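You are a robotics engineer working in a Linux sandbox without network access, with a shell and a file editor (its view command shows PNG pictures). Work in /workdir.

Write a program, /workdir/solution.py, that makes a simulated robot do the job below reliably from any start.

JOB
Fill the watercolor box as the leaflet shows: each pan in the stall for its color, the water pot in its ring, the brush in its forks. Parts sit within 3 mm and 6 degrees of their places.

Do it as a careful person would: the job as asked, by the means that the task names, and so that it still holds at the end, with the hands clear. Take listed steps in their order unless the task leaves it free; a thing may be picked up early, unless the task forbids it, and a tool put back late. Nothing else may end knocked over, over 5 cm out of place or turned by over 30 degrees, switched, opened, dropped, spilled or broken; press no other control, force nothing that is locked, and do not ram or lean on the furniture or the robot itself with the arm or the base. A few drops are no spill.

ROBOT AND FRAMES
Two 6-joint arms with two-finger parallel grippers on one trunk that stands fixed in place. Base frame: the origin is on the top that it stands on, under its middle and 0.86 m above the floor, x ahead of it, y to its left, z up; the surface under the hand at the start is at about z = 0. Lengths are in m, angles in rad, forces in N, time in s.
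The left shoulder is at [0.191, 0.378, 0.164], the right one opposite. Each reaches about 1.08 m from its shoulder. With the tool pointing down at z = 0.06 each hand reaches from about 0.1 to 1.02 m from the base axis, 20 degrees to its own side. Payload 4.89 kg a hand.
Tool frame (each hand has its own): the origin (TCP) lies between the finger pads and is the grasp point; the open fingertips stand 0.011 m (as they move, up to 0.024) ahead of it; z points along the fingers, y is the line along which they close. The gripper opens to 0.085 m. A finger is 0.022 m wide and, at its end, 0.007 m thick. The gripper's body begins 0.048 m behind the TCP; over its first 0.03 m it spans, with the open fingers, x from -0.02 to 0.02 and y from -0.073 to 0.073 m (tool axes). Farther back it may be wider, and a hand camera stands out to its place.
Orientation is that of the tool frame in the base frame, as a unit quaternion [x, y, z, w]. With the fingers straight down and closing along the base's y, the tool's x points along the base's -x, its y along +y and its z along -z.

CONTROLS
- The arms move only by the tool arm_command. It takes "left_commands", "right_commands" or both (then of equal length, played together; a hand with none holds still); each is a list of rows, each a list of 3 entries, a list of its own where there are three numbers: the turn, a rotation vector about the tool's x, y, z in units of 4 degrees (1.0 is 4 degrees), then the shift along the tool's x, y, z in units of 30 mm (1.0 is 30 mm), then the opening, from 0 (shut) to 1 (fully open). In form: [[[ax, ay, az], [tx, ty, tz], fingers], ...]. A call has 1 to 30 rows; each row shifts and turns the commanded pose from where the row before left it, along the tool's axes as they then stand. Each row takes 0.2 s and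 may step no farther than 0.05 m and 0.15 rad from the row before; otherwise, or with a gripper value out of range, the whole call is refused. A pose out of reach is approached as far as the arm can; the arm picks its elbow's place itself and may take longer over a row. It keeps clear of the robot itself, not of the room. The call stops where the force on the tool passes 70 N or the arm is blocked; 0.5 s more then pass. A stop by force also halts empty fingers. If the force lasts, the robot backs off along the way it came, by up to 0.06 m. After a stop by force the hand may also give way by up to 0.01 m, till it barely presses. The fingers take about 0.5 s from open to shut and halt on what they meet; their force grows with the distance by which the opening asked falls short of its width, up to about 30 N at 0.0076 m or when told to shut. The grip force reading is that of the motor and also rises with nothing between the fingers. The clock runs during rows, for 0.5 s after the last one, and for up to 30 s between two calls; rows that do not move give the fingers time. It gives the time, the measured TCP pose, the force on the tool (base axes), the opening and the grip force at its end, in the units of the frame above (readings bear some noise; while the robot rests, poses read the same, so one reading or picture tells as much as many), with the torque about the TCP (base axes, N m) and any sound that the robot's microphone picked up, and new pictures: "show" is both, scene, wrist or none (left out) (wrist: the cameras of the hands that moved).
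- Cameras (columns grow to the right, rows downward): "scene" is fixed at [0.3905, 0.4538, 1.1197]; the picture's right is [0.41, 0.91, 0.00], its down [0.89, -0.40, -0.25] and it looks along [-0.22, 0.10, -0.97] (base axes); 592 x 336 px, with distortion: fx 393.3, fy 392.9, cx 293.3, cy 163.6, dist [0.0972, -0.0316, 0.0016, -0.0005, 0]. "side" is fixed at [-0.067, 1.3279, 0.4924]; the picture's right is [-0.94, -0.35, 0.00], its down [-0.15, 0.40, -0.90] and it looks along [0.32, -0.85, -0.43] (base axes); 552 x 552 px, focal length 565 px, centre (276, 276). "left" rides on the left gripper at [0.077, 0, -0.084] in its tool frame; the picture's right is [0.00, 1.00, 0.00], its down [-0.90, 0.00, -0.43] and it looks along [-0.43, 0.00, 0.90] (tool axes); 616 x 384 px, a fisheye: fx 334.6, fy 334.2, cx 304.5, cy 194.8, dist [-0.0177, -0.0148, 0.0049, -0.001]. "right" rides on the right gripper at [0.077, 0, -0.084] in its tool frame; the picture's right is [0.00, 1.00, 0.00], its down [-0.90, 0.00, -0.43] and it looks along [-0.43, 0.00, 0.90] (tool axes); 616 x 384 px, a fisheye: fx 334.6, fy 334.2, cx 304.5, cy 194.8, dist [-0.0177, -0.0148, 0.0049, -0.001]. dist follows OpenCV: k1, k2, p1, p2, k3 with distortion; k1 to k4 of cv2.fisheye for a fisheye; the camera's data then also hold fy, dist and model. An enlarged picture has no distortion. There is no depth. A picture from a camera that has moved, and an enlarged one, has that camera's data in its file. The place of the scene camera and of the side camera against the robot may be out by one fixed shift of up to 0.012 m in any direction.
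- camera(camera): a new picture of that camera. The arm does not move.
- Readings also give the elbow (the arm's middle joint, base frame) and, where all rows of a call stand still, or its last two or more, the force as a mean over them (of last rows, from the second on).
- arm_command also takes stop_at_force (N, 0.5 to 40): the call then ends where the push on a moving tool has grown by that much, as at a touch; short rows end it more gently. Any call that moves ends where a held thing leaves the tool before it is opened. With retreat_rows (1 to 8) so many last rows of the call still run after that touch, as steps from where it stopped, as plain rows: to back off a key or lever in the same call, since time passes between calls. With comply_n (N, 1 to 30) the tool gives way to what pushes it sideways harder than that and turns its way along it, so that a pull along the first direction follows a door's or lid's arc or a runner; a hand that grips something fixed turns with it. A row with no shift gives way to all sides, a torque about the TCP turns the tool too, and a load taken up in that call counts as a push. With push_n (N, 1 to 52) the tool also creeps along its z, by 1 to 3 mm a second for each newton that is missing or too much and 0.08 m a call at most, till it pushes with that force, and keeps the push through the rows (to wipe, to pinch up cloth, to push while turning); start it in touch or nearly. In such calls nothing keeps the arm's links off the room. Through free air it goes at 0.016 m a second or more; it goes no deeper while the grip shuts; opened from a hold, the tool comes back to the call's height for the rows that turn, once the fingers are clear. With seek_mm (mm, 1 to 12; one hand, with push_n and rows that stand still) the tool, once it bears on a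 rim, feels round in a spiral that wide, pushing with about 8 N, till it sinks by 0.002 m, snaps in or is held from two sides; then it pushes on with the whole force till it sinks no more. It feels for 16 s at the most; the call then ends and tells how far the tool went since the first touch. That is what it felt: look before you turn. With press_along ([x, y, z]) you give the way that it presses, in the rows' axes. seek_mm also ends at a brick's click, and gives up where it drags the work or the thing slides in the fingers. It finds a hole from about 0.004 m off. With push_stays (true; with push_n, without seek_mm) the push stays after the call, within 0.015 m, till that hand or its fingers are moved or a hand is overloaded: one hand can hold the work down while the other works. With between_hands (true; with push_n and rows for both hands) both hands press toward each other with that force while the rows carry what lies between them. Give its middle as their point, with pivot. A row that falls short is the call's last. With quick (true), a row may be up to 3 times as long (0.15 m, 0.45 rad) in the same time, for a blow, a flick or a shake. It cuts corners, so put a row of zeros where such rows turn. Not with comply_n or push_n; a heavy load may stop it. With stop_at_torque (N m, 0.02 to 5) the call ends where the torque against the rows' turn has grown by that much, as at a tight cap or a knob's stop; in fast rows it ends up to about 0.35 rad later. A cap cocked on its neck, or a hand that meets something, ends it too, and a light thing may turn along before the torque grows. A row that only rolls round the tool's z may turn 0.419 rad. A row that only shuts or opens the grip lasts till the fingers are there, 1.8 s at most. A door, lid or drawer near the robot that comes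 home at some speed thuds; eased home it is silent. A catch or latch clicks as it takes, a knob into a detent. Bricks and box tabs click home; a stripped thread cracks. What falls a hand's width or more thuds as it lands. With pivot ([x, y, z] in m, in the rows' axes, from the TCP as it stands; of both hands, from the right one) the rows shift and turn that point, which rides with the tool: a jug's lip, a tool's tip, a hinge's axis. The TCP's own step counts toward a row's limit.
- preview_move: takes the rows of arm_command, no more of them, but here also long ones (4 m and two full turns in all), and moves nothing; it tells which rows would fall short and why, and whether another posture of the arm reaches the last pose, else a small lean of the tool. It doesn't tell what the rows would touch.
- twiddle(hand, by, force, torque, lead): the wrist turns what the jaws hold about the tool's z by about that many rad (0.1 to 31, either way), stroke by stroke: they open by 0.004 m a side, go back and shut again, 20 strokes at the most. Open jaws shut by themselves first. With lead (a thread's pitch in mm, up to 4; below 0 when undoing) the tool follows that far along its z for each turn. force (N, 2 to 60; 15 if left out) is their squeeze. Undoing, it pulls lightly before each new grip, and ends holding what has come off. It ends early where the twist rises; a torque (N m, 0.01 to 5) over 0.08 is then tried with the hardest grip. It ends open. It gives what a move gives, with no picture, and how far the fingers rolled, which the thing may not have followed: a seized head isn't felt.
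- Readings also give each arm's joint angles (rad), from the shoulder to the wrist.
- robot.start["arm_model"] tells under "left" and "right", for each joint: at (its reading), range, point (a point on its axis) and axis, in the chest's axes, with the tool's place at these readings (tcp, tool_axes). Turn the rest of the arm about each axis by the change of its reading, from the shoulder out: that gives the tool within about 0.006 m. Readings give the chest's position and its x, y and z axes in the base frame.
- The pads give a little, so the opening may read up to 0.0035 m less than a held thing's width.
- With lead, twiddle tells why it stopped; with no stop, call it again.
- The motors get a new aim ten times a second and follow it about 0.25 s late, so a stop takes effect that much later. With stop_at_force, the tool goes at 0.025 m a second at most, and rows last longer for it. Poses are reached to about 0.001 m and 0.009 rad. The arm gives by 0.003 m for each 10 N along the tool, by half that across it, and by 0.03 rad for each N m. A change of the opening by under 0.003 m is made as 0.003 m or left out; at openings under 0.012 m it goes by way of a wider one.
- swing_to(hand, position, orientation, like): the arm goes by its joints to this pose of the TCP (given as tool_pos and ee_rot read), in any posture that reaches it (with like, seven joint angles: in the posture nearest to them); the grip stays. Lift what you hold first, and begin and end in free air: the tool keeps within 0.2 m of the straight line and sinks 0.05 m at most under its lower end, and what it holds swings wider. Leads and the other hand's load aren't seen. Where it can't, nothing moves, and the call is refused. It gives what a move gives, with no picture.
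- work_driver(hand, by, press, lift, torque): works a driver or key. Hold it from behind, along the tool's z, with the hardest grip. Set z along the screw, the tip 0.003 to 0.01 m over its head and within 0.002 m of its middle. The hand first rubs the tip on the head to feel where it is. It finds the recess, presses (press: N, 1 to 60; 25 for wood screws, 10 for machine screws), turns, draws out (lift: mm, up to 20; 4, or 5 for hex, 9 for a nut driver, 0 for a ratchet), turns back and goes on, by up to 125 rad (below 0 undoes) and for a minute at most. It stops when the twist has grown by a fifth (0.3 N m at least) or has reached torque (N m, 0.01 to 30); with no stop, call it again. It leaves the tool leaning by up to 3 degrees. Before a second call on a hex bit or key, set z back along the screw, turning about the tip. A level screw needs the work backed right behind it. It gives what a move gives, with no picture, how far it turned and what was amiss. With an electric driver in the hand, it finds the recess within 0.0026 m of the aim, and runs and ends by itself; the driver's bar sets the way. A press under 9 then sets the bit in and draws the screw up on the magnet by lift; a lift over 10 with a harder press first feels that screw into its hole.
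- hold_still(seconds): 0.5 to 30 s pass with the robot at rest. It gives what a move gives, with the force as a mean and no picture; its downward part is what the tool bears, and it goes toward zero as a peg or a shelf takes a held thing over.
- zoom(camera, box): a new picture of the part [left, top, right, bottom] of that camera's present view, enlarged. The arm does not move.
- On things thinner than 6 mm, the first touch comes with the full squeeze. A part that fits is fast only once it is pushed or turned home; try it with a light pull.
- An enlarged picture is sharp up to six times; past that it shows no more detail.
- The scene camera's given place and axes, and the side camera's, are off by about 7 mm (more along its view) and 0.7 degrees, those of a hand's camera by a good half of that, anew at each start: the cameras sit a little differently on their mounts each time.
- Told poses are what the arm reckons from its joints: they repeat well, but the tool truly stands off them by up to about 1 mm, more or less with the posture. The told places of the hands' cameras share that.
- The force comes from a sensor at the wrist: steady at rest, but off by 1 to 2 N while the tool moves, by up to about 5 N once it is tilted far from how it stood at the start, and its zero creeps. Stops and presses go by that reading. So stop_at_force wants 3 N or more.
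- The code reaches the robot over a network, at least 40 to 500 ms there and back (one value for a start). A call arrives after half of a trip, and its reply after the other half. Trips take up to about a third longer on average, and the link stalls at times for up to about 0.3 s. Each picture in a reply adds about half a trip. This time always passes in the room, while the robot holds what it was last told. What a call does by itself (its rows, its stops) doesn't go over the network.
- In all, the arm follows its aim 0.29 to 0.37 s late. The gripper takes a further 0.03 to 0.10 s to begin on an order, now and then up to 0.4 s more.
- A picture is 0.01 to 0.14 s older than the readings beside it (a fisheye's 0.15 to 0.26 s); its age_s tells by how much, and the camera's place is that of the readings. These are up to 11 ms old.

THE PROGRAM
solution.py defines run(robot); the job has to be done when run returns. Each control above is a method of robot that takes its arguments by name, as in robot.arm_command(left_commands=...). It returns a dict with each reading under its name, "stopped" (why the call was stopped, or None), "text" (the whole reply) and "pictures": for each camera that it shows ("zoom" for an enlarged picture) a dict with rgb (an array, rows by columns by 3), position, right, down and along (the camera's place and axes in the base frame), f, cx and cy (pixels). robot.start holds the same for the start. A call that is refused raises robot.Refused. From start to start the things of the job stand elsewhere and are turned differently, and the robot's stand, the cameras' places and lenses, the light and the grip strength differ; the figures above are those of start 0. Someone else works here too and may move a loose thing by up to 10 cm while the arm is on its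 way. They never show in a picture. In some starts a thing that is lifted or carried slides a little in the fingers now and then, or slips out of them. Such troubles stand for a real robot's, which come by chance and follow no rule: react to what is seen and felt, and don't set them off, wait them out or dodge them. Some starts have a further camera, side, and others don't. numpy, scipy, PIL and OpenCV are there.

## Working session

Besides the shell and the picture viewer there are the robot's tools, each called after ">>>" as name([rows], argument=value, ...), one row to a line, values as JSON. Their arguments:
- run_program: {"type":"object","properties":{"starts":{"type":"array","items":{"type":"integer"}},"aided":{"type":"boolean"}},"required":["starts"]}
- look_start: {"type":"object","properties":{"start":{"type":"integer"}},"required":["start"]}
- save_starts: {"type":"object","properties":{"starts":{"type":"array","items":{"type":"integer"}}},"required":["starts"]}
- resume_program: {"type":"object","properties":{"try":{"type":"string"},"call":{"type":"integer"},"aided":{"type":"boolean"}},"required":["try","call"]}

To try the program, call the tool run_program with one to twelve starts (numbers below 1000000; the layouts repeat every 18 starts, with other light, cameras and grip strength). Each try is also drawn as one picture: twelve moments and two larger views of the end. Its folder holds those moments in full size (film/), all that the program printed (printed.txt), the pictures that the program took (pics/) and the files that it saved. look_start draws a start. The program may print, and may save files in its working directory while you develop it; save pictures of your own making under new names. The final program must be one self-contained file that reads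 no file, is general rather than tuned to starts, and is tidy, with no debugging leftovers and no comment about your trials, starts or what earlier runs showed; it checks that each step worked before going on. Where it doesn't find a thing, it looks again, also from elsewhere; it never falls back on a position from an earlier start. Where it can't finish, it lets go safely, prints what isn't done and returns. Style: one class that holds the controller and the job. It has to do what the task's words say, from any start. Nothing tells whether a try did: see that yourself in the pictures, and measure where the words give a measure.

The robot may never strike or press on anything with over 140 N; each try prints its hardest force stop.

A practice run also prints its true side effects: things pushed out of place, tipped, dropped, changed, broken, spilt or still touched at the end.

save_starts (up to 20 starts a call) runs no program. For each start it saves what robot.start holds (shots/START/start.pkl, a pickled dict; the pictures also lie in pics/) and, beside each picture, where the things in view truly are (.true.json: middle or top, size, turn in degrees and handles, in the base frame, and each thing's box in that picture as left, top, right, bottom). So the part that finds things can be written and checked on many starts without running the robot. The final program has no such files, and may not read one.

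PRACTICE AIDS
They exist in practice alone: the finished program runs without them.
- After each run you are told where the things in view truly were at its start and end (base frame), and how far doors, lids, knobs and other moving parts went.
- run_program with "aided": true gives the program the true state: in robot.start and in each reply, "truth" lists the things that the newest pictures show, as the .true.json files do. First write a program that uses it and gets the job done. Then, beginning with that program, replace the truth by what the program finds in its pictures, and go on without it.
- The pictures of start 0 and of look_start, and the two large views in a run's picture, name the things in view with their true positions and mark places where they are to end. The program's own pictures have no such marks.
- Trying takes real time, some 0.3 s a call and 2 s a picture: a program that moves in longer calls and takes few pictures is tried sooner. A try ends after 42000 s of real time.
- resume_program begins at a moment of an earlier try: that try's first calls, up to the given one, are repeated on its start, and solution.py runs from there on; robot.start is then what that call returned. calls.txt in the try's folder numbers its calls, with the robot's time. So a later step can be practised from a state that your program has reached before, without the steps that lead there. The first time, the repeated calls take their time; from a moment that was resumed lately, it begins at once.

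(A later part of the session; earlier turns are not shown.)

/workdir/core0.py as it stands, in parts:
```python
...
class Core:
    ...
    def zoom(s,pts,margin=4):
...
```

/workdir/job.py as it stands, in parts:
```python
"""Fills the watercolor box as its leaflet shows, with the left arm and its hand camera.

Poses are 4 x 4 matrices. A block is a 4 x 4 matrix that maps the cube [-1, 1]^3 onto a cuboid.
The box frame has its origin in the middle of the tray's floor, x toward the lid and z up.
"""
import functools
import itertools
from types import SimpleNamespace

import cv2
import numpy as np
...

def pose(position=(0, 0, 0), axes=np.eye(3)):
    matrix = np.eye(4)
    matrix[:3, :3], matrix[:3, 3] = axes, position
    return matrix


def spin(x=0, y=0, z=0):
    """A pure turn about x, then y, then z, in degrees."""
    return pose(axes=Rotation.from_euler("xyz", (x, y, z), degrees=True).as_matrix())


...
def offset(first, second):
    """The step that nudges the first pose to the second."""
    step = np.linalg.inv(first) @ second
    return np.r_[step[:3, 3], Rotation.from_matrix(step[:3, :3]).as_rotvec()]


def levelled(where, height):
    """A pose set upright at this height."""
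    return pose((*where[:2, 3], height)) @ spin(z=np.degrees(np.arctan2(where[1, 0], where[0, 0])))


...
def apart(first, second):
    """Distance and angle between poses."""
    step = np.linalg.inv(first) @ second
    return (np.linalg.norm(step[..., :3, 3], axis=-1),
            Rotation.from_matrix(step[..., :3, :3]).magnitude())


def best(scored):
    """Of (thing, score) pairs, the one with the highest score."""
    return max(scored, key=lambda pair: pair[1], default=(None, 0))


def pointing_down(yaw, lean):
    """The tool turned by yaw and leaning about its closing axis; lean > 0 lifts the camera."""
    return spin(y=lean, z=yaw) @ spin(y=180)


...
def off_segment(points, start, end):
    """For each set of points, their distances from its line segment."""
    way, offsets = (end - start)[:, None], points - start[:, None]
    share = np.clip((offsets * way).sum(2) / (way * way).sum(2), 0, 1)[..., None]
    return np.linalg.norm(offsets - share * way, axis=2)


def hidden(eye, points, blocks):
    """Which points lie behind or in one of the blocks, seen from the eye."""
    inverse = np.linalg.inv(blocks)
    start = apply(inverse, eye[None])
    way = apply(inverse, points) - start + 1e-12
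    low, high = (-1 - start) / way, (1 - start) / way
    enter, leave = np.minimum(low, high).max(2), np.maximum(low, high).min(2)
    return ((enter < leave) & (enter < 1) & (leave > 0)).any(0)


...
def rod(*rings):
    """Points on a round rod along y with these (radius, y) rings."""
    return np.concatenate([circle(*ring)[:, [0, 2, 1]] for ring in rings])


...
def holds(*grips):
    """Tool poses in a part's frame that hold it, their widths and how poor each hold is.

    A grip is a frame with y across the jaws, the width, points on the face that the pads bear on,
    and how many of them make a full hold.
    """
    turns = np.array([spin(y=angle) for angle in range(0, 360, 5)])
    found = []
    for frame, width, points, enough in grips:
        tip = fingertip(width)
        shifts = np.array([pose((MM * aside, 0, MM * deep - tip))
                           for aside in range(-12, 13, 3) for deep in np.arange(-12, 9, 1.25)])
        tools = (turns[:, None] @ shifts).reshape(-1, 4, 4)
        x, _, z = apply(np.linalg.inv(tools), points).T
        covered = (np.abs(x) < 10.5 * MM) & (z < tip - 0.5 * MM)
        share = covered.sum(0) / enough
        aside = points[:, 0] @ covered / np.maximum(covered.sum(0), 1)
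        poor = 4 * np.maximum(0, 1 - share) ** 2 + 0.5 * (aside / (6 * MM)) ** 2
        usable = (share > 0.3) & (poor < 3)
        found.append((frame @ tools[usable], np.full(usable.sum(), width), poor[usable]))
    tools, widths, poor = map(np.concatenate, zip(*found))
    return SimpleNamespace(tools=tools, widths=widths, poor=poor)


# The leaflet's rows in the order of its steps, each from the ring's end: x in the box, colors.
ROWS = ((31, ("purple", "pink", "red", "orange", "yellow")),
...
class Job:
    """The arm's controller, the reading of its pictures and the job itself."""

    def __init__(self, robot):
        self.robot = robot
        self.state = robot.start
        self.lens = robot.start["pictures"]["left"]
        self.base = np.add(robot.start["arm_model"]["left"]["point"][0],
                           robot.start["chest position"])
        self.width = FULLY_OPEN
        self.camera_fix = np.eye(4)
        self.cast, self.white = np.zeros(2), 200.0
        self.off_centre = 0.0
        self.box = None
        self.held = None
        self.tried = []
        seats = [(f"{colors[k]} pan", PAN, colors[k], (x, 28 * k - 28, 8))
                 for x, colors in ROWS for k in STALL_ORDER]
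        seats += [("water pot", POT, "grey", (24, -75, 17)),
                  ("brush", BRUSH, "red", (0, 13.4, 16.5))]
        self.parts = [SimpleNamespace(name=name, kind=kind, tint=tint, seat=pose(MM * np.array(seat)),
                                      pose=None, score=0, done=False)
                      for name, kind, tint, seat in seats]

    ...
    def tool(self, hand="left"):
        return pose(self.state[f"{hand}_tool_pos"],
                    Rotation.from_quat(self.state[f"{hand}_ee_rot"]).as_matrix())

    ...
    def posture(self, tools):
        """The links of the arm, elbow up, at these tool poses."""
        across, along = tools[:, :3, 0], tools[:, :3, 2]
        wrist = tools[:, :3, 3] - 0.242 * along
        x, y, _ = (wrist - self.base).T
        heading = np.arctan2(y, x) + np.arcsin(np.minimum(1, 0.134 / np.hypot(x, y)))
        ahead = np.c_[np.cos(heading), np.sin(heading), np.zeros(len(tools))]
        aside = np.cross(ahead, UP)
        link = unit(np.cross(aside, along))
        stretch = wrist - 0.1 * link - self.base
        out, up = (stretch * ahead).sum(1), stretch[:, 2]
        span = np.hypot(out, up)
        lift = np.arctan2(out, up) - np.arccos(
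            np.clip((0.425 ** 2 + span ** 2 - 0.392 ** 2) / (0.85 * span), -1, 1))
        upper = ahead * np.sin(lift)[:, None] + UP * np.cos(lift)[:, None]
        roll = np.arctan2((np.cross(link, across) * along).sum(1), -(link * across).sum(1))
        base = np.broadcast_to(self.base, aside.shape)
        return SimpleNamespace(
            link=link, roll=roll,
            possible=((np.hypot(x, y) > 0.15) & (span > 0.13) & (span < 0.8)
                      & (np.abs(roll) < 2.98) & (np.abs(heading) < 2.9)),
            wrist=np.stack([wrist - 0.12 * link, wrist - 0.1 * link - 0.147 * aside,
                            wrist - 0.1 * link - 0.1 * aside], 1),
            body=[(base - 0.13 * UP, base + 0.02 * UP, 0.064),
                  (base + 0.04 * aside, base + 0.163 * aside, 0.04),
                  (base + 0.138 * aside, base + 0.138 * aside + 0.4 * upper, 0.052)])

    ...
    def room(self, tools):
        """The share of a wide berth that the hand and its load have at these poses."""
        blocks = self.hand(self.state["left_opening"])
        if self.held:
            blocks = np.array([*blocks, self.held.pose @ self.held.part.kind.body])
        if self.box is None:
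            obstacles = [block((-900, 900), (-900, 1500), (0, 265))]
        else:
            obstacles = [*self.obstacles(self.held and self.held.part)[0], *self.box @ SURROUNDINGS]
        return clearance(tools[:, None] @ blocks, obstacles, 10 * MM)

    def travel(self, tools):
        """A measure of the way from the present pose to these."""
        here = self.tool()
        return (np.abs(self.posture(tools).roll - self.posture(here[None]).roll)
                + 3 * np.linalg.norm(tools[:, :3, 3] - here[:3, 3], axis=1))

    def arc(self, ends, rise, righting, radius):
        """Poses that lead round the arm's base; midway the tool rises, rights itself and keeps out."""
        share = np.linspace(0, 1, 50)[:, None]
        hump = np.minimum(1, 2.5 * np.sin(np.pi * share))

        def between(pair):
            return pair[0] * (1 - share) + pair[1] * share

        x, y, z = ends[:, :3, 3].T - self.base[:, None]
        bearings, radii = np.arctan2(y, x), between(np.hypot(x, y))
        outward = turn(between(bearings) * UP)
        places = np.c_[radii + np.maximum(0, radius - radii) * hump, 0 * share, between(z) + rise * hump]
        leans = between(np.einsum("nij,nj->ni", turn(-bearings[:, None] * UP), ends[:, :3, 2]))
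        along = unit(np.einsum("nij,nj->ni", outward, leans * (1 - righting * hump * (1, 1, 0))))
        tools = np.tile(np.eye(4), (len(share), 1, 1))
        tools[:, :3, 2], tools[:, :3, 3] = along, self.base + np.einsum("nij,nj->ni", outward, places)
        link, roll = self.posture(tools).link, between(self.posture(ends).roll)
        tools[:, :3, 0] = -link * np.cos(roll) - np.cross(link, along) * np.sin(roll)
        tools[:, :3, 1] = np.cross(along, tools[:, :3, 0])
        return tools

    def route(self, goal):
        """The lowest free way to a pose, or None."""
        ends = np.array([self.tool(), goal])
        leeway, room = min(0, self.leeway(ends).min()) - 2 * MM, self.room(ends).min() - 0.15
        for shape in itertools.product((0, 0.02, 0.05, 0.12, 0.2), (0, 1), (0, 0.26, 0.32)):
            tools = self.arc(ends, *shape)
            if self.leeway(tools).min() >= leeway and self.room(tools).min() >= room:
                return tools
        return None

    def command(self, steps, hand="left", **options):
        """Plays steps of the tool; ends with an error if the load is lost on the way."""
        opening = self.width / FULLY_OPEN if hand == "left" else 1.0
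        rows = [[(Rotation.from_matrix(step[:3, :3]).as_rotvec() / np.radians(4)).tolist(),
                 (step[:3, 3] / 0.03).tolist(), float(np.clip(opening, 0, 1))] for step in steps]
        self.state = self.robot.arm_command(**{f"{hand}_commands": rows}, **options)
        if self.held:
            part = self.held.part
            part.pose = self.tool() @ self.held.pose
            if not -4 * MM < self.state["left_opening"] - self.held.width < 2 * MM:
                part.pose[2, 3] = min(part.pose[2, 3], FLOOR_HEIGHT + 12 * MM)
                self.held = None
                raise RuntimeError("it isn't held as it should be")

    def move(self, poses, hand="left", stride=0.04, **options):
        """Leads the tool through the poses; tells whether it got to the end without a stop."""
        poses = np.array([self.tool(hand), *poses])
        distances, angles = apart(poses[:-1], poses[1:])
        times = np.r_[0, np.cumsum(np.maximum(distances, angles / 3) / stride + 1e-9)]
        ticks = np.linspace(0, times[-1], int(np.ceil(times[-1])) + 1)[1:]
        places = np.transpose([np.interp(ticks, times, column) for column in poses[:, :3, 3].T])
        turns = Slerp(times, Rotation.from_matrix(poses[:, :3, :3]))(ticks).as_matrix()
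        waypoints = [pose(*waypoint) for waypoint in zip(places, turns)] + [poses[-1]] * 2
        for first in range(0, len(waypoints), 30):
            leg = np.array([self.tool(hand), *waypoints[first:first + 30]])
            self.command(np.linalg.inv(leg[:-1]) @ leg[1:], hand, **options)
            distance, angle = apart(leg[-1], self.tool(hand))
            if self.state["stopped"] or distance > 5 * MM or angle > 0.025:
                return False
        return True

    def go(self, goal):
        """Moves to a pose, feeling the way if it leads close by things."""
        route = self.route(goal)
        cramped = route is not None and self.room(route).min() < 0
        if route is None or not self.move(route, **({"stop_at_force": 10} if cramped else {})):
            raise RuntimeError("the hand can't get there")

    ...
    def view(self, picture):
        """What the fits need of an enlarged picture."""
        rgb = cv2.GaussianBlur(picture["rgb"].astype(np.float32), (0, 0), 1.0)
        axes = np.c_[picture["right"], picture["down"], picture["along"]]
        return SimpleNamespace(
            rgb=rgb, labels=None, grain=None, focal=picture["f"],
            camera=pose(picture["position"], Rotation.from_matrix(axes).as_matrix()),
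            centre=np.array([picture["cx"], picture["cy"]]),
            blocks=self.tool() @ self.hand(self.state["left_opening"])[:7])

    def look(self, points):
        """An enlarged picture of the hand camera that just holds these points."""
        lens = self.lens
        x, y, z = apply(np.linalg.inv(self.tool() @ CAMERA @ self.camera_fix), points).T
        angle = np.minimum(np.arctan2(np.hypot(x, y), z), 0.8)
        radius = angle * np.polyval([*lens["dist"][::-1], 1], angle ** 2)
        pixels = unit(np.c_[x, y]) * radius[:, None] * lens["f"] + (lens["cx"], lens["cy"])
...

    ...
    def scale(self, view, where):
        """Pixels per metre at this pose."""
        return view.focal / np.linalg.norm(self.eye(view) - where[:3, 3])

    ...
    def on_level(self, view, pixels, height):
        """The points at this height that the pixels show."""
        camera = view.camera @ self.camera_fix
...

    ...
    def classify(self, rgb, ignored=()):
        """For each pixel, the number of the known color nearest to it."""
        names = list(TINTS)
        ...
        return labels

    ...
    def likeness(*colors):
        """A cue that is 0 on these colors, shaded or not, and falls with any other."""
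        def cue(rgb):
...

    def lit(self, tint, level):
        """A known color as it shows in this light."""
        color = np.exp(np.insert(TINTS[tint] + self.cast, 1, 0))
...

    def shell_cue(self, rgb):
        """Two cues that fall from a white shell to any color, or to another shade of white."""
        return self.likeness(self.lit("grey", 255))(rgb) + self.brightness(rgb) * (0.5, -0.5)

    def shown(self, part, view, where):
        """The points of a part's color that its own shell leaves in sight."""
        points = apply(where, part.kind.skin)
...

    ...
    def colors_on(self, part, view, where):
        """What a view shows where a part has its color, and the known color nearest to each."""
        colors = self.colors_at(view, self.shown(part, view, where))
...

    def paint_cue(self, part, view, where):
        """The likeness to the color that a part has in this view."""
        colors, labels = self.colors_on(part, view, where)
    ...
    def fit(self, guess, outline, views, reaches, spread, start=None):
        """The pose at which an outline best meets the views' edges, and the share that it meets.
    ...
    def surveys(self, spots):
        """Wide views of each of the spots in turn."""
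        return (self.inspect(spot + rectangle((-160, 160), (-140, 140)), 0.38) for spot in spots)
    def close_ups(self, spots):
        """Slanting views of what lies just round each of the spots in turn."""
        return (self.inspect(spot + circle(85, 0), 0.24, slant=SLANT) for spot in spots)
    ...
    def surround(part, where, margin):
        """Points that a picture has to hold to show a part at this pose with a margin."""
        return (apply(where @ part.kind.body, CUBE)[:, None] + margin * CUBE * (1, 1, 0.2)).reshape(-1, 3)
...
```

```bash
cd /workdir && cat > part1.py <<'EOF'
"""Fills the watercolor box as its leaflet shows, with the left arm and its hand camera.

The box and the parts are found by fitting their outlines to enlarged pictures. Each part is
measured from two sides, taken by a grasp that also suits its seat, measured again in the fingers,
lowered by feel and then checked in its seat. After a mishap it is sought and taken anew.

Poses are 4 x 4 matrices. A block is a 4 x 4 matrix that maps the cube [-1, 1]^3 onto a cuboid.
The box frame has its origin in the middle of the tray's floor, x toward the lid and z up.
A score is the share of an outline that the pictures bear out, from 0 to 1.
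"""
import functools
import itertools
from types import SimpleNamespace

import cv2
import numpy as np
from scipy.ndimage import gaussian_filter1d
from scipy.optimize import least_squares
from scipy.spatial.transform import Rotation, Slerp

MM = 0.001
UP = np.array([0.0, 0.0, 1.0])
CUBE = np.array(list(itertools.product((-1.0, 1.0), repeat=3)))


# ---------------------------------------------------------------------- poses

def unit(vectors):
    return vectors / np.maximum(np.linalg.norm(vectors, axis=-1, keepdims=True), 1e-15)


def turn(rotation_vector):
    return Rotation.from_rotvec(rotation_vector).as_matrix()


def pose(position=(0, 0, 0), axes=np.eye(3)):
    matrix = np.eye(4)
    matrix[:3, :3], matrix[:3, 3] = axes, position
    return matrix


def spin(x=0, y=0, z=0):
    """A pure turn about x, then y, then z, in degrees."""
    return pose(axes=Rotation.from_euler("xyz", (x, y, z), degrees=True).as_matrix())


def nudge(step):
    """The pose that a shift and a rotation vector make."""
    return pose(step[:3], turn(step[3:6]))


def offset(first, second):
    """The step that nudges the first pose to the second."""
    step = np.linalg.inv(first) @ second
    return np.r_[step[:3, 3], Rotation.from_matrix(step[:3, :3]).as_rotvec()]


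def levelled(where, height):
    """A pose set upright at this height."""
    yaw = np.degrees(np.arctan2(where[1, 0], where[0, 0]))
    return pose((*where[:2, 3], height)) @ spin(z=yaw)


def raised(poses, height):
    return pose(height * UP) @ poses


def apply(poses, points):
    return points @ np.swapaxes(poses[..., :3, :3], -1, -2) + poses[..., None, :3, 3]


def apart(first, second):
    """Distance and angle between poses."""
    step = np.linalg.inv(first) @ second
    return (np.linalg.norm(step[..., :3, 3], axis=-1),
            Rotation.from_matrix(step[..., :3, :3]).magnitude())


def pointing_down(yaw, lean):
    """The tool turned by yaw and leaning about its closing axis; lean > 0 lifts the camera."""
    return spin(y=lean, z=yaw) @ spin(y=180)


def best(scored):
    """Of (thing, score) pairs, the one with the highest score."""
    return max(scored, key=lambda pair: pair[1], default=(None, 0))


# ---------------------------------------------------------------------- shapes, given in mm

def block(x, y, z):
    """The block that spans three ranges."""
    spans = MM * np.array([x, y, z])
    return pose(spans.mean(1), np.diag(np.ptp(spans, axis=1) / 2))


def rounded(x, y, z, radius):
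    """Corner points of a block with rounded edges."""
    inner = [(low + radius, high - radius) for low, high in (x, y, z)]
    bulges = unit(np.array(list(itertools.product((0, 1), repeat=3))[1:]) * CUBE[:, None])
    return (apply(block(*inner), CUBE)[:, None] + MM * radius * bulges).reshape(-1, 3)


def circle(radius, height):
    angles = np.linspace(0, 2 * np.pi, 36, endpoint=False)
    return MM * np.c_[radius * np.cos(angles), radius * np.sin(angles), np.full(36, height)]


def rod(*rings):
    """Points on a round rod along y with these (radius, y) rings."""
    return np.concatenate([circle(*ring)[:, [0, 2, 1]] for ring in rings])


def rectangle(x, y):
    return MM * np.array([(x[0], y[0], 0), (x[1], y[0], 0), (x[1], y[1], 0), (x[0], y[1], 0)])


def grid(x, y, z):
    return MM * np.array(list(itertools.product(x, y, z)))


# ---------------------------------------------------------------------- gaps and grasps

def separation(first, second):
    """How far blocks stand apart along their best separating axis; below 0 if they overlap."""
    edges = np.swapaxes(np.concatenate([first[:, :3, :3], second[:, :3, :3]], 2), 1, 2)
    crossed = np.cross(edges[:, :3, None], edges[:, None, 3:]).reshape(-1, 9, 3)
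    axes = unit(np.concatenate([edges, crossed + 1e-13], 1))
    between = np.abs(axes @ (first - second)[:, :3, 3:])[..., 0]
    return (between - np.abs(axes @ np.swapaxes(edges, 1, 2)).sum(2)).max(1)


def clearance(blocks, obstacles, margins):
    """For each set of blocks, its least gap to the obstacles in shares of their margins, to 1."""
    shares = np.ones(blocks.shape[:2])
    for obstacle, margin in zip(obstacles, np.broadcast_to(margins, len(obstacles))):
        halves = np.linalg.norm(obstacle[:3, :3], axis=0)
        local = np.abs((np.linalg.inv(obstacle)[:3] * halves[:, None]) @ blocks)
        near = (local[..., 3] - local[..., :3].sum(-1) - halves).max(-1) < shares * margin
        if near.any():
            gaps = separation(blocks[near], np.tile(obstacle, (near.sum(), 1, 1)))
            shares[near] = np.minimum(shares[near], gaps / margin)
    return shares.min(1)


def off_segment(points, start, end):
    """For each set of points, their distances from its line segment."""
    way, offsets = (end - start)[:, None], points - start[:, None]
    share = np.clip((offsets * way).sum(2) / (way * way).sum(2), 0, 1)[..., None]
    return np.linalg.norm(offsets - share * way, axis=2)


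def hidden(eye, points, blocks):
    """Which points lie behind or in one of the blocks, seen from the eye."""
    inverse = np.linalg.inv(blocks)
    start = apply(inverse, eye[None])
    way = apply(inverse, points) - start + 1e-12
    low, high = (-1 - start) / way, (1 - start) / way
    enter, leave = np.minimum(low, high).max(2), np.maximum(low, high).min(2)
    return ((enter < leave) & (enter < 1) & (leave > 0)).any(0)


def fingertip(width):
    """How far the fingertips, which swing on links, stand ahead of the TCP at this opening."""
    link = 0.057
    return 0.024 - link + np.sqrt(link ** 2 - (width / 2 - 0.005) ** 2)


def holds(*grips):
    """Tool poses in a part's frame that hold it, their widths and how poor each hold is.

    A grip is a frame with y across the jaws, the width, points on the face that the pads bear on,
    and how many of them make a full hold.
    """
    turns = np.array([spin(y=angle) for angle in range(0, 360, 5)])
    found = []
    for frame, width, points, enough in grips:
        tip = fingertip(width)
        shifts = np.array([pose((MM * aside, 0, MM * deep - tip))
                           for aside in range(-12, 13, 3) for deep in np.arange(-12, 9, 1.25)])
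        tools = (turns[:, None] @ shifts).reshape(-1, 4, 4)
        x, _, z = apply(np.linalg.inv(tools), points).T
        covered = (np.abs(x) < 10.5 * MM) & (z < tip - 0.5 * MM)
        share = covered.sum(0) / enough
        aside = points[:, 0] @ covered / np.maximum(covered.sum(0), 1)
        poor = 4 * np.maximum(0, 1 - share) ** 2 + 0.5 * (aside / (6 * MM)) ** 2
        usable = (share > 0.3) & (poor < 3)
        found.append((frame @ tools[usable], np.full(usable.sum(), width), poor[usable]))
    tools, widths, poor = map(np.concatenate, zip(*found))
    return SimpleNamespace(tools=tools, widths=widths, poor=poor)


# ---------------------------------------------------------------------- the leaflet and the box

# The leaflet's rows in the order of its steps, each from the ring's end: x in the box, colors.
ROWS = ((31, ("purple", "pink", "red", "orange", "yellow")),
        (-31, ("black", "brown", "green", "teal", "blue")))
# A fork stands at the end of stalls 0 and 3, so they are filled first, by the pans' long sides.
STALL_ORDER = (0, 3, 1, 2, 4)

# Colors as log(red / green) and log(blue / green) under white light.
TINTS = {"purple": (0.36, 0.68), "pink": (0.48, 0.22), "red": (1.05, -0.09),
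         "orange": (0.57, -0.68), "yellow": (0.09, -1.15), "brown": (0.35, -0.22),
         "green": (-0.38, -0.75), "teal": (-0.82, 0.03), "blue": (-0.2, 0.73),
         "grey": (0.0, 0.0), "black": (0.0, 0.0), "wood": (0.15, -0.22), "oak": (0.24, -0.42)}

# The box's floor above the table, and the outlines of its tray, its open lid and the lid's wells.
FLOOR_HEIGHT = 12 * MM
RIM = rectangle((-59.5, 59.5), (-105.4, 105.4))
RIM_HEIGHT = 4 * MM
LID = rectangle((66.35, 160.3), (-108, 108))
WELLS = [rectangle((75.2, 153.35), (y - 30.07, y + 30.07)) for y in (-68.2, 0, 68.2)]

# What parts lie on: the table, the board under the box, and the floor of the tray and the lid.
BOARD = block((-71, 170), (-310, 310), (-40, -4))
GROUNDS = np.array([block((-900, 900), (-900, 900), (-90, -12)), BOARD,
                    block((-62, 161), (-108, 108), (-9, 0.5))])
# What stands on the tray: the stalls' walls, the ring, the forks and the brush's end stops.
FIXTURES = np.array(
    [block((-62, 62), (-108, 108), (-9, 5.5)), block((1.5, 46.5), (-97.5, -52.5), (0, 8))]
    + [block((-8, 8), (y - 2.5, y + 2.5), (0, 20)) for y in (-20, 45)]
    + [block((-8, 8), (y - 1.3, y + 1.3), (0, 18)) for y in (-48, 73.3)])
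# Beyond the board stand the leaflet and other things; the hand keeps out of there if it can.
SURROUNDINGS = np.array(
    [block((215, 600), (-600, 600), (-12, 90)),
     pose((0.198, 0, -0.012)) @ spin(y=27) @ block((0, 300), (-600, 600), (0, 300))]
    + [spin(z=z) @ pose((0.365, 0, -0.012)) @ spin(y=25) @ block((0, 300), (-600, 600), (0, 150))
       for z in (90, -90)])

# ---------------------------------------------------------------------- the parts

# All kinds of part have:
#   body     the block that holds the part
#   skin     points that have the part's color
#   area     how large (mm^2) its patch of color may be, seen from above
#   rests    the ways in which it may lie, the likeliest first
#   shapes   ways of lying that show no color, each with the outline that is then on top
#   alike    the turns that leave it as it was
#   grasps   the ways to hold it
#   stages   the ways in which it may be set down, to be taken anew
#   drop     how high over its seat it is let go
# Their other entries are the solids and edges that are fitted to the pictures.
UNDERSIDE = rectangle((-17.7, 17.7), (-11.7, 11.7)) - 7.7 * MM * UP
PAN = SimpleNamespace(
    body=block((-18, 18), (-12, 12), (-8, 8)),
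    cup=block((-18, 18), (-12, 12), (-8, 4.3)),
    shell=rounded((-18, 18), (-12, 12), (-8, 4.3), 0.9),
    shell_core=block((-17.7, 17.7), (-11.7, 11.7), (-8, 4.1)),
    paint=np.maximum(rounded((-17.3, 17.3), (-11.3, 11.3), (2.9, 8), 1.4), (-1, -1, 4.3 * MM)),
    paint_core=block((-18, 18), (-12, 12), (4.4, 8.5)),
    skin=np.r_[grid(range(-14, 15, 4), range(-9, 10, 3), [8]),
               grid((-17.3, 17.3), range(-9, 10, 2), [6.5]),
               grid(range(-15, 16, 2), (-11.3, 11.3), [6.5])],
    area=(25, 1300),
    rests=[spin(), spin(x=25), spin(x=-25), spin(y=25), spin(y=-25), spin(z=90),
           spin(x=90), spin(x=-90), spin(y=90, z=90), spin(y=-90, z=90),
           spin(x=135), spin(x=-135)],
    shapes=[(spin(x=180), UNDERSIDE)],
    alike=np.array([spin(), spin(z=180)]),
    grasps=holds((spin(), 24 * MM, grid(range(-17, 18), [0], range(-7, 5)), 60),
                 (spin(z=90), 36 * MM, grid(range(-11, 12), [0], range(-7, 5)), 60),
                 (spin(x=90), 16 * MM, grid(range(-16, 17), [0], range(-10, 11)), 90)),
    stages=[spin(), spin(x=90), spin(y=90)],
    drop=1.5 * MM)
POT = SimpleNamespace(
    body=block((-19, 19), (-19, 19), (-17, 17)),
    wall=np.concatenate([circle(19, -17), circle(19, 16), circle(17.5, 17)]),
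    rims=[circle(15.95, 16), circle(17.47, 17), circle(18.97, 16)],
    floor=circle(15.95, -14.3),
    foot=circle(19, -17),
    skin=grid([0], [0], [17]),
    area=(250, 1600),
    rests=[spin(), *(spin(x=x, z=z) for x in (90, 25, 55) for z in range(0, 360, 45)),
           spin(x=180)],
    shapes=[(spin(), circle(18, 17)), (spin(x=180), circle(19, -17)),
            *((spin(x=x), rectangle((-19, 19), (-17, 17))[:, [0, 2, 1]]) for x in (90, -90))],
    alike=np.array([spin(z=z) for z in range(0, 360, 15)]),
    grasps=holds((spin(), 38 * MM, grid(range(-3, 4), [0], range(-15, 16)), 90)),
    stages=[spin(), spin(x=90)],
    drop=1.0 * MM)
BRUSH = SimpleNamespace(
    body=block((-4.5, 4.5), (-58, 58), (-4.5, 4.5)),
    core=block((-3.1, 3.1), (-30, 53), (-3.1, 3.1)),
    handle=rod((4.5, -18.5), (4.5, 52.5), (3, 57.2), (0.5, 57.6)),
    joint=rod((4.5, -18.5)),
    ferrule=rod((3.5, -39), (4.4, -18.5)),
    skin=grid((-2, 2), range(-14, 54, 2), (-2, 2)),
    area=(200, 2600),
    rests=[spin(z=90), spin(z=-90)],
    shapes=[],
    alike=np.array([spin()]),
    grasps=holds(*[(spin(z=z), 9 * MM, grid(range(-15, 16), [0], (-2, -1)), 14)
                   for z in (90, -90)]),
    stages=[spin()],
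    drop=3.5 * MM)

# ---------------------------------------------------------------------- the robot and its ways

# The arm's links, from the shoulder out, and how far its wrist lies beside its base.
UPPER_ARM, FOREARM, WRIST_LINK, HAND_LENGTH, WRIST_OFFSET = 0.425, 0.392, 0.1, 0.242, 0.134
# The hand camera in the tool frame, and balls (x, y, z, radius) that stand for the hand.
CAMERA = pose((0.077, 0, -0.084), turn([0, -0.4456, 0])) @ spin(z=90)
HAND_BALLS = MM * np.array(
    [(0, 0, z, 40) for z in (-290, -242, -210, -180, -150, -125)]
    + [(83, 0, -104, 20), (-45, 0, -105, 20)]
    + [(0, side * y, z, radius) for side in (-1, 1)
       for y, z, radius in ((58, -75, 22), (58.5, -40, 22), (48.5, 5, 13))])
FULLY_OPEN = 85 * MM
HOVER = 35 * MM
# How far the fingers may stand off a part on their way down, and how poor each choice is.
GAPS = {6 * MM: 0, 2.5 * MM: 1, 0.8 * MM: 5}
ATTEMPTS = 7

# The spots in the box frame round which parts are sought, from high above and from close by.
SURVEYED = MM * np.array([(50, 240, 0), (50, -240, 0), (50, 0, 0), (-40, 280, 0), (-40, -280, 0),
                          (150, 180, 0), (150, -180, 0), (100, 340, 0), (100, -340, 0)])
COMBED = grid((-10, 110), (-220, -110, 0, 110, 220), [0])
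# Cosines of angles to the vertical: of a slanting view, and of a part that lies upside down.
SLANT = 0.75
OVERTURNED = -0.6
# How far (mm) from an outline its edges are sought, pass by pass; the cell of a level grid.
REACHES = (5, 3, 2, 1.3, 0.8, 0.5)
CELL = 1.25 * MM


EOF
cat > part2.py <<'EOF'
class Job:
    """The arm's controller, the reading of its pictures and the job itself."""

    def __init__(self, robot):
        self.robot = robot
        self.state = robot.start
        self.lens = robot.start["pictures"]["left"]
        self.base = np.add(robot.start["arm_model"]["left"]["point"][0],
                           robot.start["chest position"])
        self.width = FULLY_OPEN
        # Learnt on the way: the camera's true place, the light, and where the jaws' middle is.
        self.camera_fix = np.eye(4)
        self.cast, self.white = np.zeros(2), 200.0
        self.off_centre = 0.0
        self.box = None
        self.held = None
        self.tried = []
        seats = [(f"{colors[stall]} pan", PAN, colors[stall], (x, 28 * stall - 28, 8))
                 for x, colors in ROWS for stall in STALL_ORDER]
        seats += [("water pot", POT, "grey", (24, -75, 17)),
                  ("brush", BRUSH, "red", (0, 13.4, 16.5))]
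        self.parts = [SimpleNamespace(name=name, kind=kind, tint=tint, pose=None, score=0,
                                      seat=pose(MM * np.array(seat)), done=False)
                      for name, kind, tint, seat in seats]

    # ------------------------------------------------------------------ the arm's shape

    def tool(self, hand="left"):
        return pose(self.state[f"{hand}_tool_pos"],
                    Rotation.from_quat(self.state[f"{hand}_ee_rot"]).as_matrix())

    @staticmethod
    def hand(width):
        """The blocks of the hand in the tool frame: pads, fingers, body, wrist and camera."""
        half, tip = width / 2 / MM, fingertip(width) / MM
        pieces = ((11, 7.5, 0, 38), (11, 15, 10, 38), (18, 31, 34, 62))
        fingers = [block((-x, x), (side * half, side * (half + thick)), (tip - far, tip - near))
                   for x, thick, near, far in pieces for side in (-1, 1)]
        return np.array(fingers + [block((-20, 20), (-72, 72), (-105, -52)),
                                   block((-40, 40), (-40, 40), (-290, -90)),
                                   block((-56, 102), (-20, 20), (-128, -84))])

    def posture(self, tools):
        """The links of the arm, elbow up, at these tool poses."""
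        across, along = tools[:, :3, 0], tools[:, :3, 2]
        wrist = tools[:, :3, 3] - HAND_LENGTH * along
        x, y, _ = (wrist - self.base).T
        heading = np.arctan2(y, x) + np.arcsin(np.minimum(1, WRIST_OFFSET / np.hypot(x, y)))
        ahead = np.c_[np.cos(heading), np.sin(heading), np.zeros(len(tools))]
        aside = np.cross(ahead, UP)
        link = unit(np.cross(aside, along))
        bend = wrist - WRIST_LINK * link
        out, up = ((bend - self.base) * ahead).sum(1), (bend - self.base)[:, 2]
        span = np.hypot(out, up)
        cosine = (UPPER_ARM ** 2 + span ** 2 - FOREARM ** 2) / (2 * UPPER_ARM * span)
        lift = np.arctan2(out, up) - np.arccos(np.clip(cosine, -1, 1))
        upper = ahead * np.sin(lift)[:, None] + UP * np.cos(lift)[:, None]
        roll = np.arctan2((np.cross(link, across) * along).sum(1), -(link * across).sum(1))
        base = np.broadcast_to(self.base, aside.shape)
        shoulder = base + 0.138 * aside
        return SimpleNamespace(
            link=link, roll=roll,
            possible=((np.hypot(x, y) > 0.15) & (span > 0.13) & (span < 0.8)
                      & (np.abs(roll) < 2.98) & (np.abs(heading) < 2.9)),
            wrist=np.stack([wrist - 0.12 * link, bend - 0.147 * aside, bend - 0.1 * aside], 1),
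            body=[(base - 0.13 * UP, base + 0.02 * UP, 0.064),
                  (base + 0.04 * aside, base + 0.163 * aside, 0.04),
                  (shoulder, shoulder + 0.4 * upper, 0.052)])

    def leeway(self, tools):
        """How far the hand and wrist stay from where the arm would meet the robot itself."""
        arm = self.posture(tools)
        centres = np.concatenate([apply(tools, HAND_BALLS[:, :3]), arm.wrist], 1)
        radii = np.r_[HAND_BALLS[:, 3], 0.04, 0.04, 0.04]
        gaps = [(off_segment(centres, start, end) - radius - radii).min(1)
                for start, end, radius in arm.body]
        joints = np.concatenate([arm.wrist, arm.body[-1][1][:, None]], 1)
        off_trunk = np.linalg.norm(joints[..., :2], axis=2).min(1) - 0.16
        return np.where(arm.possible, np.minimum(np.min(gaps, 0) - 0.032, off_trunk), -1)

    # ------------------------------------------------------------------ moving

    def obstacles(self, but=None):
        """The blocks of the grounds, the fixtures and the parts, and the margins they want."""
        parts = [part for part in self.parts if part is not but and part.pose is not None]
        fixed = [*self.box @ GROUNDS, *self.box @ FIXTURES]
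        return (fixed + [part.pose @ part.kind.body for part in parts],
                [2.5 * MM] * len(fixed) + [(2.5 if part.done else 7) * MM for part in parts])

    def room(self, tools):
        """The share of a wide berth that the hand and its load have at these poses."""
        blocks = self.hand(self.state["left_opening"])
        if self.held:
            blocks = np.array([*blocks, self.held.pose @ self.held.part.kind.body])
        if self.box is None:
            obstacles = [block((-900, 900), (-900, 1500), (0, 265))]
        else:
            things, _ = self.obstacles(self.held and self.held.part)
            obstacles = [*things, *self.box @ SURROUNDINGS]
        return clearance(tools[:, None] @ blocks, obstacles, 10 * MM)

    def travel(self, tools):
        """A measure of the way from the present pose to these."""
        here = self.tool()
        return (np.abs(self.posture(tools).roll - self.posture(here[None]).roll)
                + 3 * np.linalg.norm(tools[:, :3, 3] - here[:3, 3], axis=1))

    def arc(self, ends, rise, righting, radius):
        """Poses that lead round the arm's base; midway the tool rises, rights and keeps out."""
        share = np.linspace(0, 1, 50)[:, None]
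        hump = np.minimum(1, 2.5 * np.sin(np.pi * share))

        def between(pair):
            return pair[0] * (1 - share) + pair[1] * share

        def turned(angles, vectors):
            return np.einsum("nij,nj->ni", turn(angles * UP), vectors)

        x, y, z = ends[:, :3, 3].T - self.base[:, None]
        bearings, radii = np.arctan2(y, x), between(np.hypot(x, y))
        places = np.c_[radii + np.maximum(0, radius - radii) * hump, 0 * share,
                       between(z) + rise * hump]
        leans = between(turned(-bearings[:, None], ends[:, :3, 2]))
        along = unit(turned(between(bearings), leans * (1 - righting * hump * (1, 1, 0))))
        tools = np.tile(np.eye(4), (len(share), 1, 1))
        tools[:, :3, 2], tools[:, :3, 3] = along, self.base + turned(between(bearings), places)
        link, roll = self.posture(tools).link, between(self.posture(ends).roll)
        tools[:, :3, 0] = -link * np.cos(roll) - np.cross(link, along) * np.sin(roll)
        tools[:, :3, 1] = np.cross(along, tools[:, :3, 0])
        return tools

    def route(self, goal):
        """The lowest free way to a pose, or None."""
        ends = np.array([self.tool(), goal])
        leeway, room = min(0, self.leeway(ends).min()) - 2 * MM, self.room(ends).min() - 0.15
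        for shape in itertools.product((0, 0.02, 0.05, 0.12, 0.2), (0, 1), (0, 0.26, 0.32)):
            tools = self.arc(ends, *shape)
            if self.leeway(tools).min() >= leeway and self.room(tools).min() >= room:
                return tools
        return None

    def command(self, steps, hand="left", **options):
        """Plays steps of the tool; ends with an error if the load is lost on the way."""
        opening = self.width / FULLY_OPEN if hand == "left" else 1.0
        rows = [[(Rotation.from_matrix(step[:3, :3]).as_rotvec() / np.radians(4)).tolist(),
                 (step[:3, 3] / 0.03).tolist(), float(np.clip(opening, 0, 1))] for step in steps]
        self.state = self.robot.arm_command(**{f"{hand}_commands": rows}, **options)
        if self.held:
            part = self.held.part
            part.pose = self.tool() @ self.held.pose
            if not -4 * MM < self.state["left_opening"] - self.held.width < 2 * MM:
                part.pose[2, 3] = min(part.pose[2, 3], FLOOR_HEIGHT + 12 * MM)
                self.held = None
                raise RuntimeError("it isn't held as it should be")

    def move(self, poses, hand="left", stride=0.04, **options):
        """Leads the tool through the poses; tells whether it got to the end without a stop."""
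        poses = np.array([self.tool(hand), *poses])
        distances, angles = apart(poses[:-1], poses[1:])
        times = np.r_[0, np.cumsum(np.maximum(distances, angles / 3) / stride + 1e-9)]
        ticks = np.linspace(0, times[-1], int(np.ceil(times[-1])) + 1)[1:]
        places = np.transpose([np.interp(ticks, times, column) for column in poses[:, :3, 3].T])
        turns = Slerp(times, Rotation.from_matrix(poses[:, :3, :3]))(ticks).as_matrix()
        waypoints = [pose(*waypoint) for waypoint in zip(places, turns)] + [poses[-1]] * 2
        for first in range(0, len(waypoints), 30):
            leg = np.array([self.tool(hand), *waypoints[first:first + 30]])
            self.command(np.linalg.inv(leg[:-1]) @ leg[1:], hand, **options)
            distance, angle = apart(leg[-1], self.tool(hand))
            if self.state["stopped"] or distance > 5 * MM or angle > 0.025:
                return False
        return True

    def go(self, goal):
        """Moves to a pose, feeling the way if it leads close by things."""
        route = self.route(goal)
        if route is None:
            raise RuntimeError("the hand has no free way there")
        guard = {"stop_at_force": 10} if self.room(route).min() < 0 else {}
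        if not self.move(route, **guard):
            raise RuntimeError("the hand didn't get there")

    def grip(self, width):
        self.width = width
        self.command([np.eye(4)] * 3)

    # ------------------------------------------------------------------ taking pictures

    def view(self, picture):
        """What the fits need of an enlarged picture."""
        rgb = cv2.GaussianBlur(picture["rgb"].astype(np.float32), (0, 0), 1.0)
        axes = np.c_[picture["right"], picture["down"], picture["along"]]
        return SimpleNamespace(
            rgb=rgb, labels=None, grain=None, focal=picture["f"],
            camera=pose(picture["position"], Rotation.from_matrix(axes).as_matrix()),
            centre=np.array([picture["cx"], picture["cy"]]),
            blocks=self.tool() @ self.hand(self.state["left_opening"])[:7])

    def look(self, points):
        """An enlarged picture of the hand camera that just holds these points."""
        lens = self.lens
        x, y, z = apply(np.linalg.inv(self.tool() @ CAMERA @ self.camera_fix), points).T
        angle = np.minimum(np.arctan2(np.hypot(x, y), z), 0.8)
        radius = angle * np.polyval([*lens["dist"][::-1], 1], angle ** 2)
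        pixels = unit(np.c_[x, y]) * radius[:, None] * lens["f"] + (lens["cx"], lens["cy"])
        size = np.array(lens["rgb"].shape[1::-1])
        window = np.r_[np.clip(pixels.min(0) - 4, 0, size - 40),
                       np.clip(pixels.max(0) + 4, 40, size)]
        reply = self.robot.zoom(camera="left", box=window.astype(int).tolist())
        return self.view(reply["pictures"]["zoom"])

    def viewpoints(self, target, distance, slant):
        """Tool poses from which the camera sees the target, from which side, and how poorly."""
        aim = pose(-CAMERA[:3, 3] - distance * (spin(y=-13) @ (0, 0, 1, 0))[:3])
        tools = pose(target) @ np.array([pointing_down(yaw, lean) for yaw in range(0, 360, 20)
                                         for lean in range(-35, 56, 15)]) @ aim
        eyes = (tools @ CAMERA)[:, :3, 3]
        sight = eyes[:, None] + np.linspace(0, 1, 12)[:, None] * (target - eyes)[:, None]
        unhidden = np.min([(off_segment(sight, start, end) - max(radius, 0.06)).min(1)
                           for start, end, radius in self.posture(tools).body], 0)
        usable = (self.leeway(tools) > 3 * MM) & (self.room(tools) > 0.99) & (unhidden > 0.02)
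        sides = unit(eyes - target)
        poor = (3 / slant ** 3 * np.abs(slant - sides[:, 2])
                + 10 * np.maximum(0, 0.4 * distance - unhidden))
        return tools[usable], sides[usable], poor[usable]

    def inspect(self, points, distance, count=2, slant=1.0, lengthwise=np.zeros(3)):
        """Views of the points from different sides; sides along a rod count as the same."""
        tools, sides, poor = map(np.concatenate, zip(*(
            self.viewpoints(points.mean(0), distance + more, slant) for more in (0, 0.06))))
        poor += 10 * np.linalg.norm((tools @ CAMERA)[:, :3, 3] - points.mean(0), axis=1)
        sides = unit(sides - np.outer(sides @ lengthwise, lengthwise))
        views = []
        while len(views) < count and np.isfinite(poor).any():
            index = np.argmin(poor + self.travel(tools))
            route, poor[index] = self.route(tools[index]), np.inf
            if route is not None:
                self.move(route)
                views.append(self.look(points))
                same_side, same_roll = sides @ sides[index], tools[:, :3, 1] @ tools[index, :3, 1]
                poor += 10 * (same_side > 0.88) * (len(views) == 1)
                poor += 2 * (same_side > 0.95) + 2 * (same_roll > 0.6) * (count > 2)
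        return views

    def surveys(self, spots):
        """Wide views of each of the spots in turn."""
        return (self.inspect(spot + rectangle((-160, 160), (-140, 140)), 0.38) for spot in spots)

    def close_ups(self, spots):
        """Slanting views of what lies just round each of the spots in turn."""
        return (self.inspect(spot + circle(85, 0), 0.24, slant=SLANT) for spot in spots)

    @staticmethod
    def surround(part, where, margin):
        """Points that a picture has to hold to show a part at this pose with a margin."""
        corners = apply(where @ part.kind.body, CUBE)
        return (corners[:, None] + margin * CUBE * (1, 1, 0.2)).reshape(-1, 3)

    # ------------------------------------------------------------------ pixels and points

    def eye(self, view, frame=np.eye(4)):
        """Where a view was taken from, in this frame."""
        return (np.linalg.inv(frame) @ view.camera @ self.camera_fix)[:3, 3]

    def scale(self, view, where):
        """Pixels per metre at this pose."""
        return view.focal / np.linalg.norm(self.eye(view) - where[:3, 3])

    def project(self, view, points):
        local = apply(np.linalg.inv(view.camera @ self.camera_fix), points)
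        return local[..., :2] / np.maximum(local[..., 2:], 0.01) * view.focal + view.centre

    def on_level(self, view, pixels, height):
        """The points at this height that the pixels show."""
        camera = view.camera @ self.camera_fix
        rays = np.c_[(pixels - view.centre) / view.focal, np.ones(len(pixels))] @ camera[:3, :3].T
        return camera[:3, 3] + rays * (height - camera[2, 3]) / np.minimum(rays[:, 2:], -0.05)

    def level_grid(self, view, height, cell, count):
        """A square grid of points at this height, round the middle of a view."""
        middle = self.on_level(view, np.divide([view.rgb.shape[1::-1]], 2), height)[0]
        steps = np.mgrid[:count, :count] - count // 2
        return middle + cell * np.dstack([*steps, np.zeros((count, count))])

    @staticmethod
    def sample(image, pixels):
        values = cv2.remap(image, pixels.astype(np.float32), None, cv2.INTER_LINEAR,
                           borderMode=cv2.BORDER_REPLICATE)
        return values.reshape(*pixels.shape[:2], -1)

    @staticmethod
    def inside(view, pixels, margin=6):
        return ((pixels > margin) & (pixels < np.subtract(view.rgb.shape[1::-1], margin))).all(-1)

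    # ------------------------------------------------------------------ colors

    @staticmethod
    def chroma(rgb):
        levels = np.log(rgb + 8)
        return levels[..., ::2] - levels[..., 1:2]

    def classify(self, rgb, ignored=()):
        """For each pixel, the number of the known color nearest to it."""
        names = list(TINTS)
        chroma, level = self.chroma(rgb), rgb.mean(-1) / self.white
        headroom = np.log(263 / (rgb[..., 1:2] + 8))
        misses = [((chroma - np.minimum(np.float32(self.cast + tint), headroom)) ** 2).sum(-1)
                  + 9 * (name in ignored) for name, tint in TINTS.items()]
        labels = np.argmin(misses, 0).astype(np.uint8)
        labels[(labels == names.index("grey")) & (level < 0.42)] = names.index("black")
        labels[(labels == names.index("brown")) & (level > 0.68)] = names.index("orange")
        return labels

    @staticmethod
    def among(labels, *tints):
        return np.array([name in tints for name in TINTS])[labels]

    def lit(self, tint, level):
        """A known color as it shows in this light."""
        color = np.exp(np.insert(TINTS[tint] + self.cast, 1, 0))
        return color * (level + 8) / color.max() - 8

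    def shown(self, part, view, where):
        """The points of a part's color that its own shell leaves in sight."""
        points = apply(where, part.kind.skin)
        if part.kind is PAN:
            return points[~hidden(self.eye(view), points, (where @ PAN.cup)[None])]
        return points

    def colors_at(self, view, points):
        pixels = self.project(view, points)
        columns, rows = pixels[self.inside(view, pixels)].astype(int).T
        return view.rgb[rows, columns]

    def colors_on(self, part, view, where):
        """What a view shows where a part has its color, and the known color nearest to each."""
        colors = self.colors_at(view, self.shown(part, view, where))
        return colors, self.classify(colors, ("wood", "oak"))

    # ------------------------------------------------------------------ cues
    # A cue maps colors to values that fall across an edge, from within its outline to without.
    # With None for a cue, any change of color makes an edge.

    @staticmethod
    def brightness(rgb):
        return rgb.mean(-1, keepdims=True)

    @staticmethod
    def contrast(rgb):
        return np.concatenate([rgb, -rgb], -1)

    @staticmethod
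    def darkness(rgb):
        return -12 * np.log(rgb.mean(-1, keepdims=True) + 8)

    @staticmethod
    def likeness(*colors):
        """A cue that is 0 on these colors, shaded or not, and falls with any other."""
        def cue(rgb):
            shades = [np.clip(rgb @ color / (color @ color), 0, 1.4)[..., None] * color
                      for color in colors]
            return -np.linalg.norm(rgb - shades, axis=-1, keepdims=True).min(0)
        return cue

    def region(self, *tints):
        """A cue that is high on these known colors alone."""
        return lambda rgb: 50.0 * self.among(self.classify(rgb), *tints)[..., None]

    def shell_cue(self, rgb):
        """Two cues that fall from a white shell to any color, or to another shade of white."""
        return self.likeness(self.lit("grey", 255))(rgb) + self.brightness(rgb) * (0.5, -0.5)

    def paint_cue(self, part, view, where):
        """The likeness to the color that a part has in this view."""
        colors, labels = self.colors_on(part, view, where)
        painted = self.among(labels, part.tint)
        if painted.sum() < 6:
            return lambda rgb: 0 * rgb[..., :1]
        if part.tint == "black":
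            return self.darkness
        color = np.median(colors[painted], 0)
        shaded = self.lit(part.tint, color.max())
        return self.likeness(color, (color + shaded) / 2, shaded)

    # ------------------------------------------------------------------ outlines
    # An outline is a list of (points, their normals in the picture, cue). A rough one serves
    # while the thing's pose is known only to a few millimetres.

    def trace(self, view, where, loop, cue, blocks, ends=None):
        """Points along a loop that the view shows past the blocks, with normals out of it."""
        ways = (np.roll(loop, -1, 0) if ends is None else ends) - loop
        first, last = (self.project(view, apply(where, points)) for points in (loop, loop + ways))
        lengths = np.linalg.norm(last - first, axis=1) + 1e-9
        along = np.arange(0.5, 60) / 60 * lengths.sum()
        index = np.searchsorted(lengths.cumsum(), along)
        share = 1 - (lengths.cumsum()[index] - along) / lengths[index]
        points = loop[index] + share[:, None] * ways[index]
        placed = apply(where, points)
        seen = (self.inside(view, self.project(view, placed))
                & ~hidden(self.eye(view), placed, np.array([*view.blocks, *blocks])))
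        normals = unit((last - first)[index][:, ::-1] * (-1, 1))
        return points[seen], normals[seen], cue

    def silhouette(self, view, where, blocks, points, cue, *own):
        """The trace round a convex solid; own blocks of the same thing may hide some of it."""
        pixels = self.project(view, apply(where, points)).astype(np.float32)
        loop = points[cv2.convexHull(pixels, clockwise=True, returnPoints=False)[:, 0]]
        return self.trace(view, where, loop, cue, blocks + [where @ piece for piece in own])

    def box_outline(self, view, where, _rough):
        ends = np.roll(RIM, -1, 0)
        tops = RIM_HEIGHT * UP * (np.cross(ends - RIM, self.eye(view, where) - RIM)[:, 2:] < 0)
        blocks = [part.pose @ part.kind.body for part in self.parts if part.pose is not None]
        loops = [(RIM + tops, ends + tops), (LID, None)] + [(well[::-1], None) for well in WELLS]
        return [self.trace(view, where, loop, self.brightness, blocks, ends)
                for loop, ends in loops]

    def part_outline(self, part, view, where, rough):
        blocks = self.obstacles(part)[0][len(GROUNDS):]
        if part.kind is PAN:
            return self.pan_outline(part, view, where, blocks, rough)
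        if part.kind is BRUSH:
            return self.brush_outline(part, view, where, blocks, rough)
        return self.pot_outline(view, where, blocks, rough)

    def pan_outline(self, part, view, where, blocks, rough):
        solid = functools.partial(self.silhouette, view, where, blocks)
        from_below = self.eye(view, where)[2] < -50 * MM
        underside = [self.trace(view, where, UNDERSIDE, None, blocks)] if from_below else []
        if where[2, 2] < OVERTURNED:
            return underside + [solid(PAN.shell, self.shell_cue, PAN.paint_core)]
        if rough:
            cue = self.darkness if part.tint == "black" else self.region(part.tint)
            return [solid(PAN.paint, cue, PAN.shell_core),
                    solid(np.r_[PAN.paint, PAN.shell], self.region(part.tint, "grey", "black"))]
        return underside + [solid(PAN.paint, self.paint_cue(part, view, where), PAN.shell_core),
                            solid(PAN.shell, self.shell_cue, PAN.paint_core)]

    def brush_outline(self, part, view, where, blocks, rough):
        solid = functools.partial(self.silhouette, view, where, blocks)
        facing = unit(BRUSH.joint * (1, 0, 1)) @ unit(self.eye(view, where) * (1, 0, 1)) > 0.5
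        joint = self.trace(view, where, BRUSH.joint[facing], self.contrast, blocks,
                           np.roll(BRUSH.joint, 1, 0)[facing])
        if rough:
            return [solid(BRUSH.handle, self.region(part.tint, "pink"), BRUSH.core), joint]
        return [solid(BRUSH.handle, self.paint_cue(part, view, where), BRUSH.core),
                solid(BRUSH.ferrule, self.contrast, BRUSH.core), joint]

    def pot_outline(self, view, where, blocks, rough):
        solid = functools.partial(self.silhouette, view, where, blocks)
        eye = self.eye(view, where)
        if eye[2] < 50 * MM:
            return [solid(POT.wall, None)] + ([solid(POT.foot, None)] if eye[2] < -50 * MM else [])
        points, normals, cue = self.trace(view, where, POT.floor, self.brightness, blocks)
        mouth = points + (eye - points) * (17 * MM - points[:, 2:]) / (eye[2] - points[:, 2:])
        seen = np.linalg.norm(mouth[:, :2], axis=1) < 15.3 * MM
        wall, outward, _ = solid(POT.wall, None)
        low = wall[:, 2] < 10 * MM
        outline = [(points[seen], normals[seen], cue), (wall[low], outward[low], None)]
        # The rim's three circles lie too close together to be told apart in a rough fit.
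        if rough:
            return outline + [solid(circle(17.8, 16.5), self.region("grey", "black")),
                              solid(circle(16.8, 16.5), None)]
        return outline + [solid(rim, None) for rim in POT.rims]

EOF
```

```text
(no output)
```

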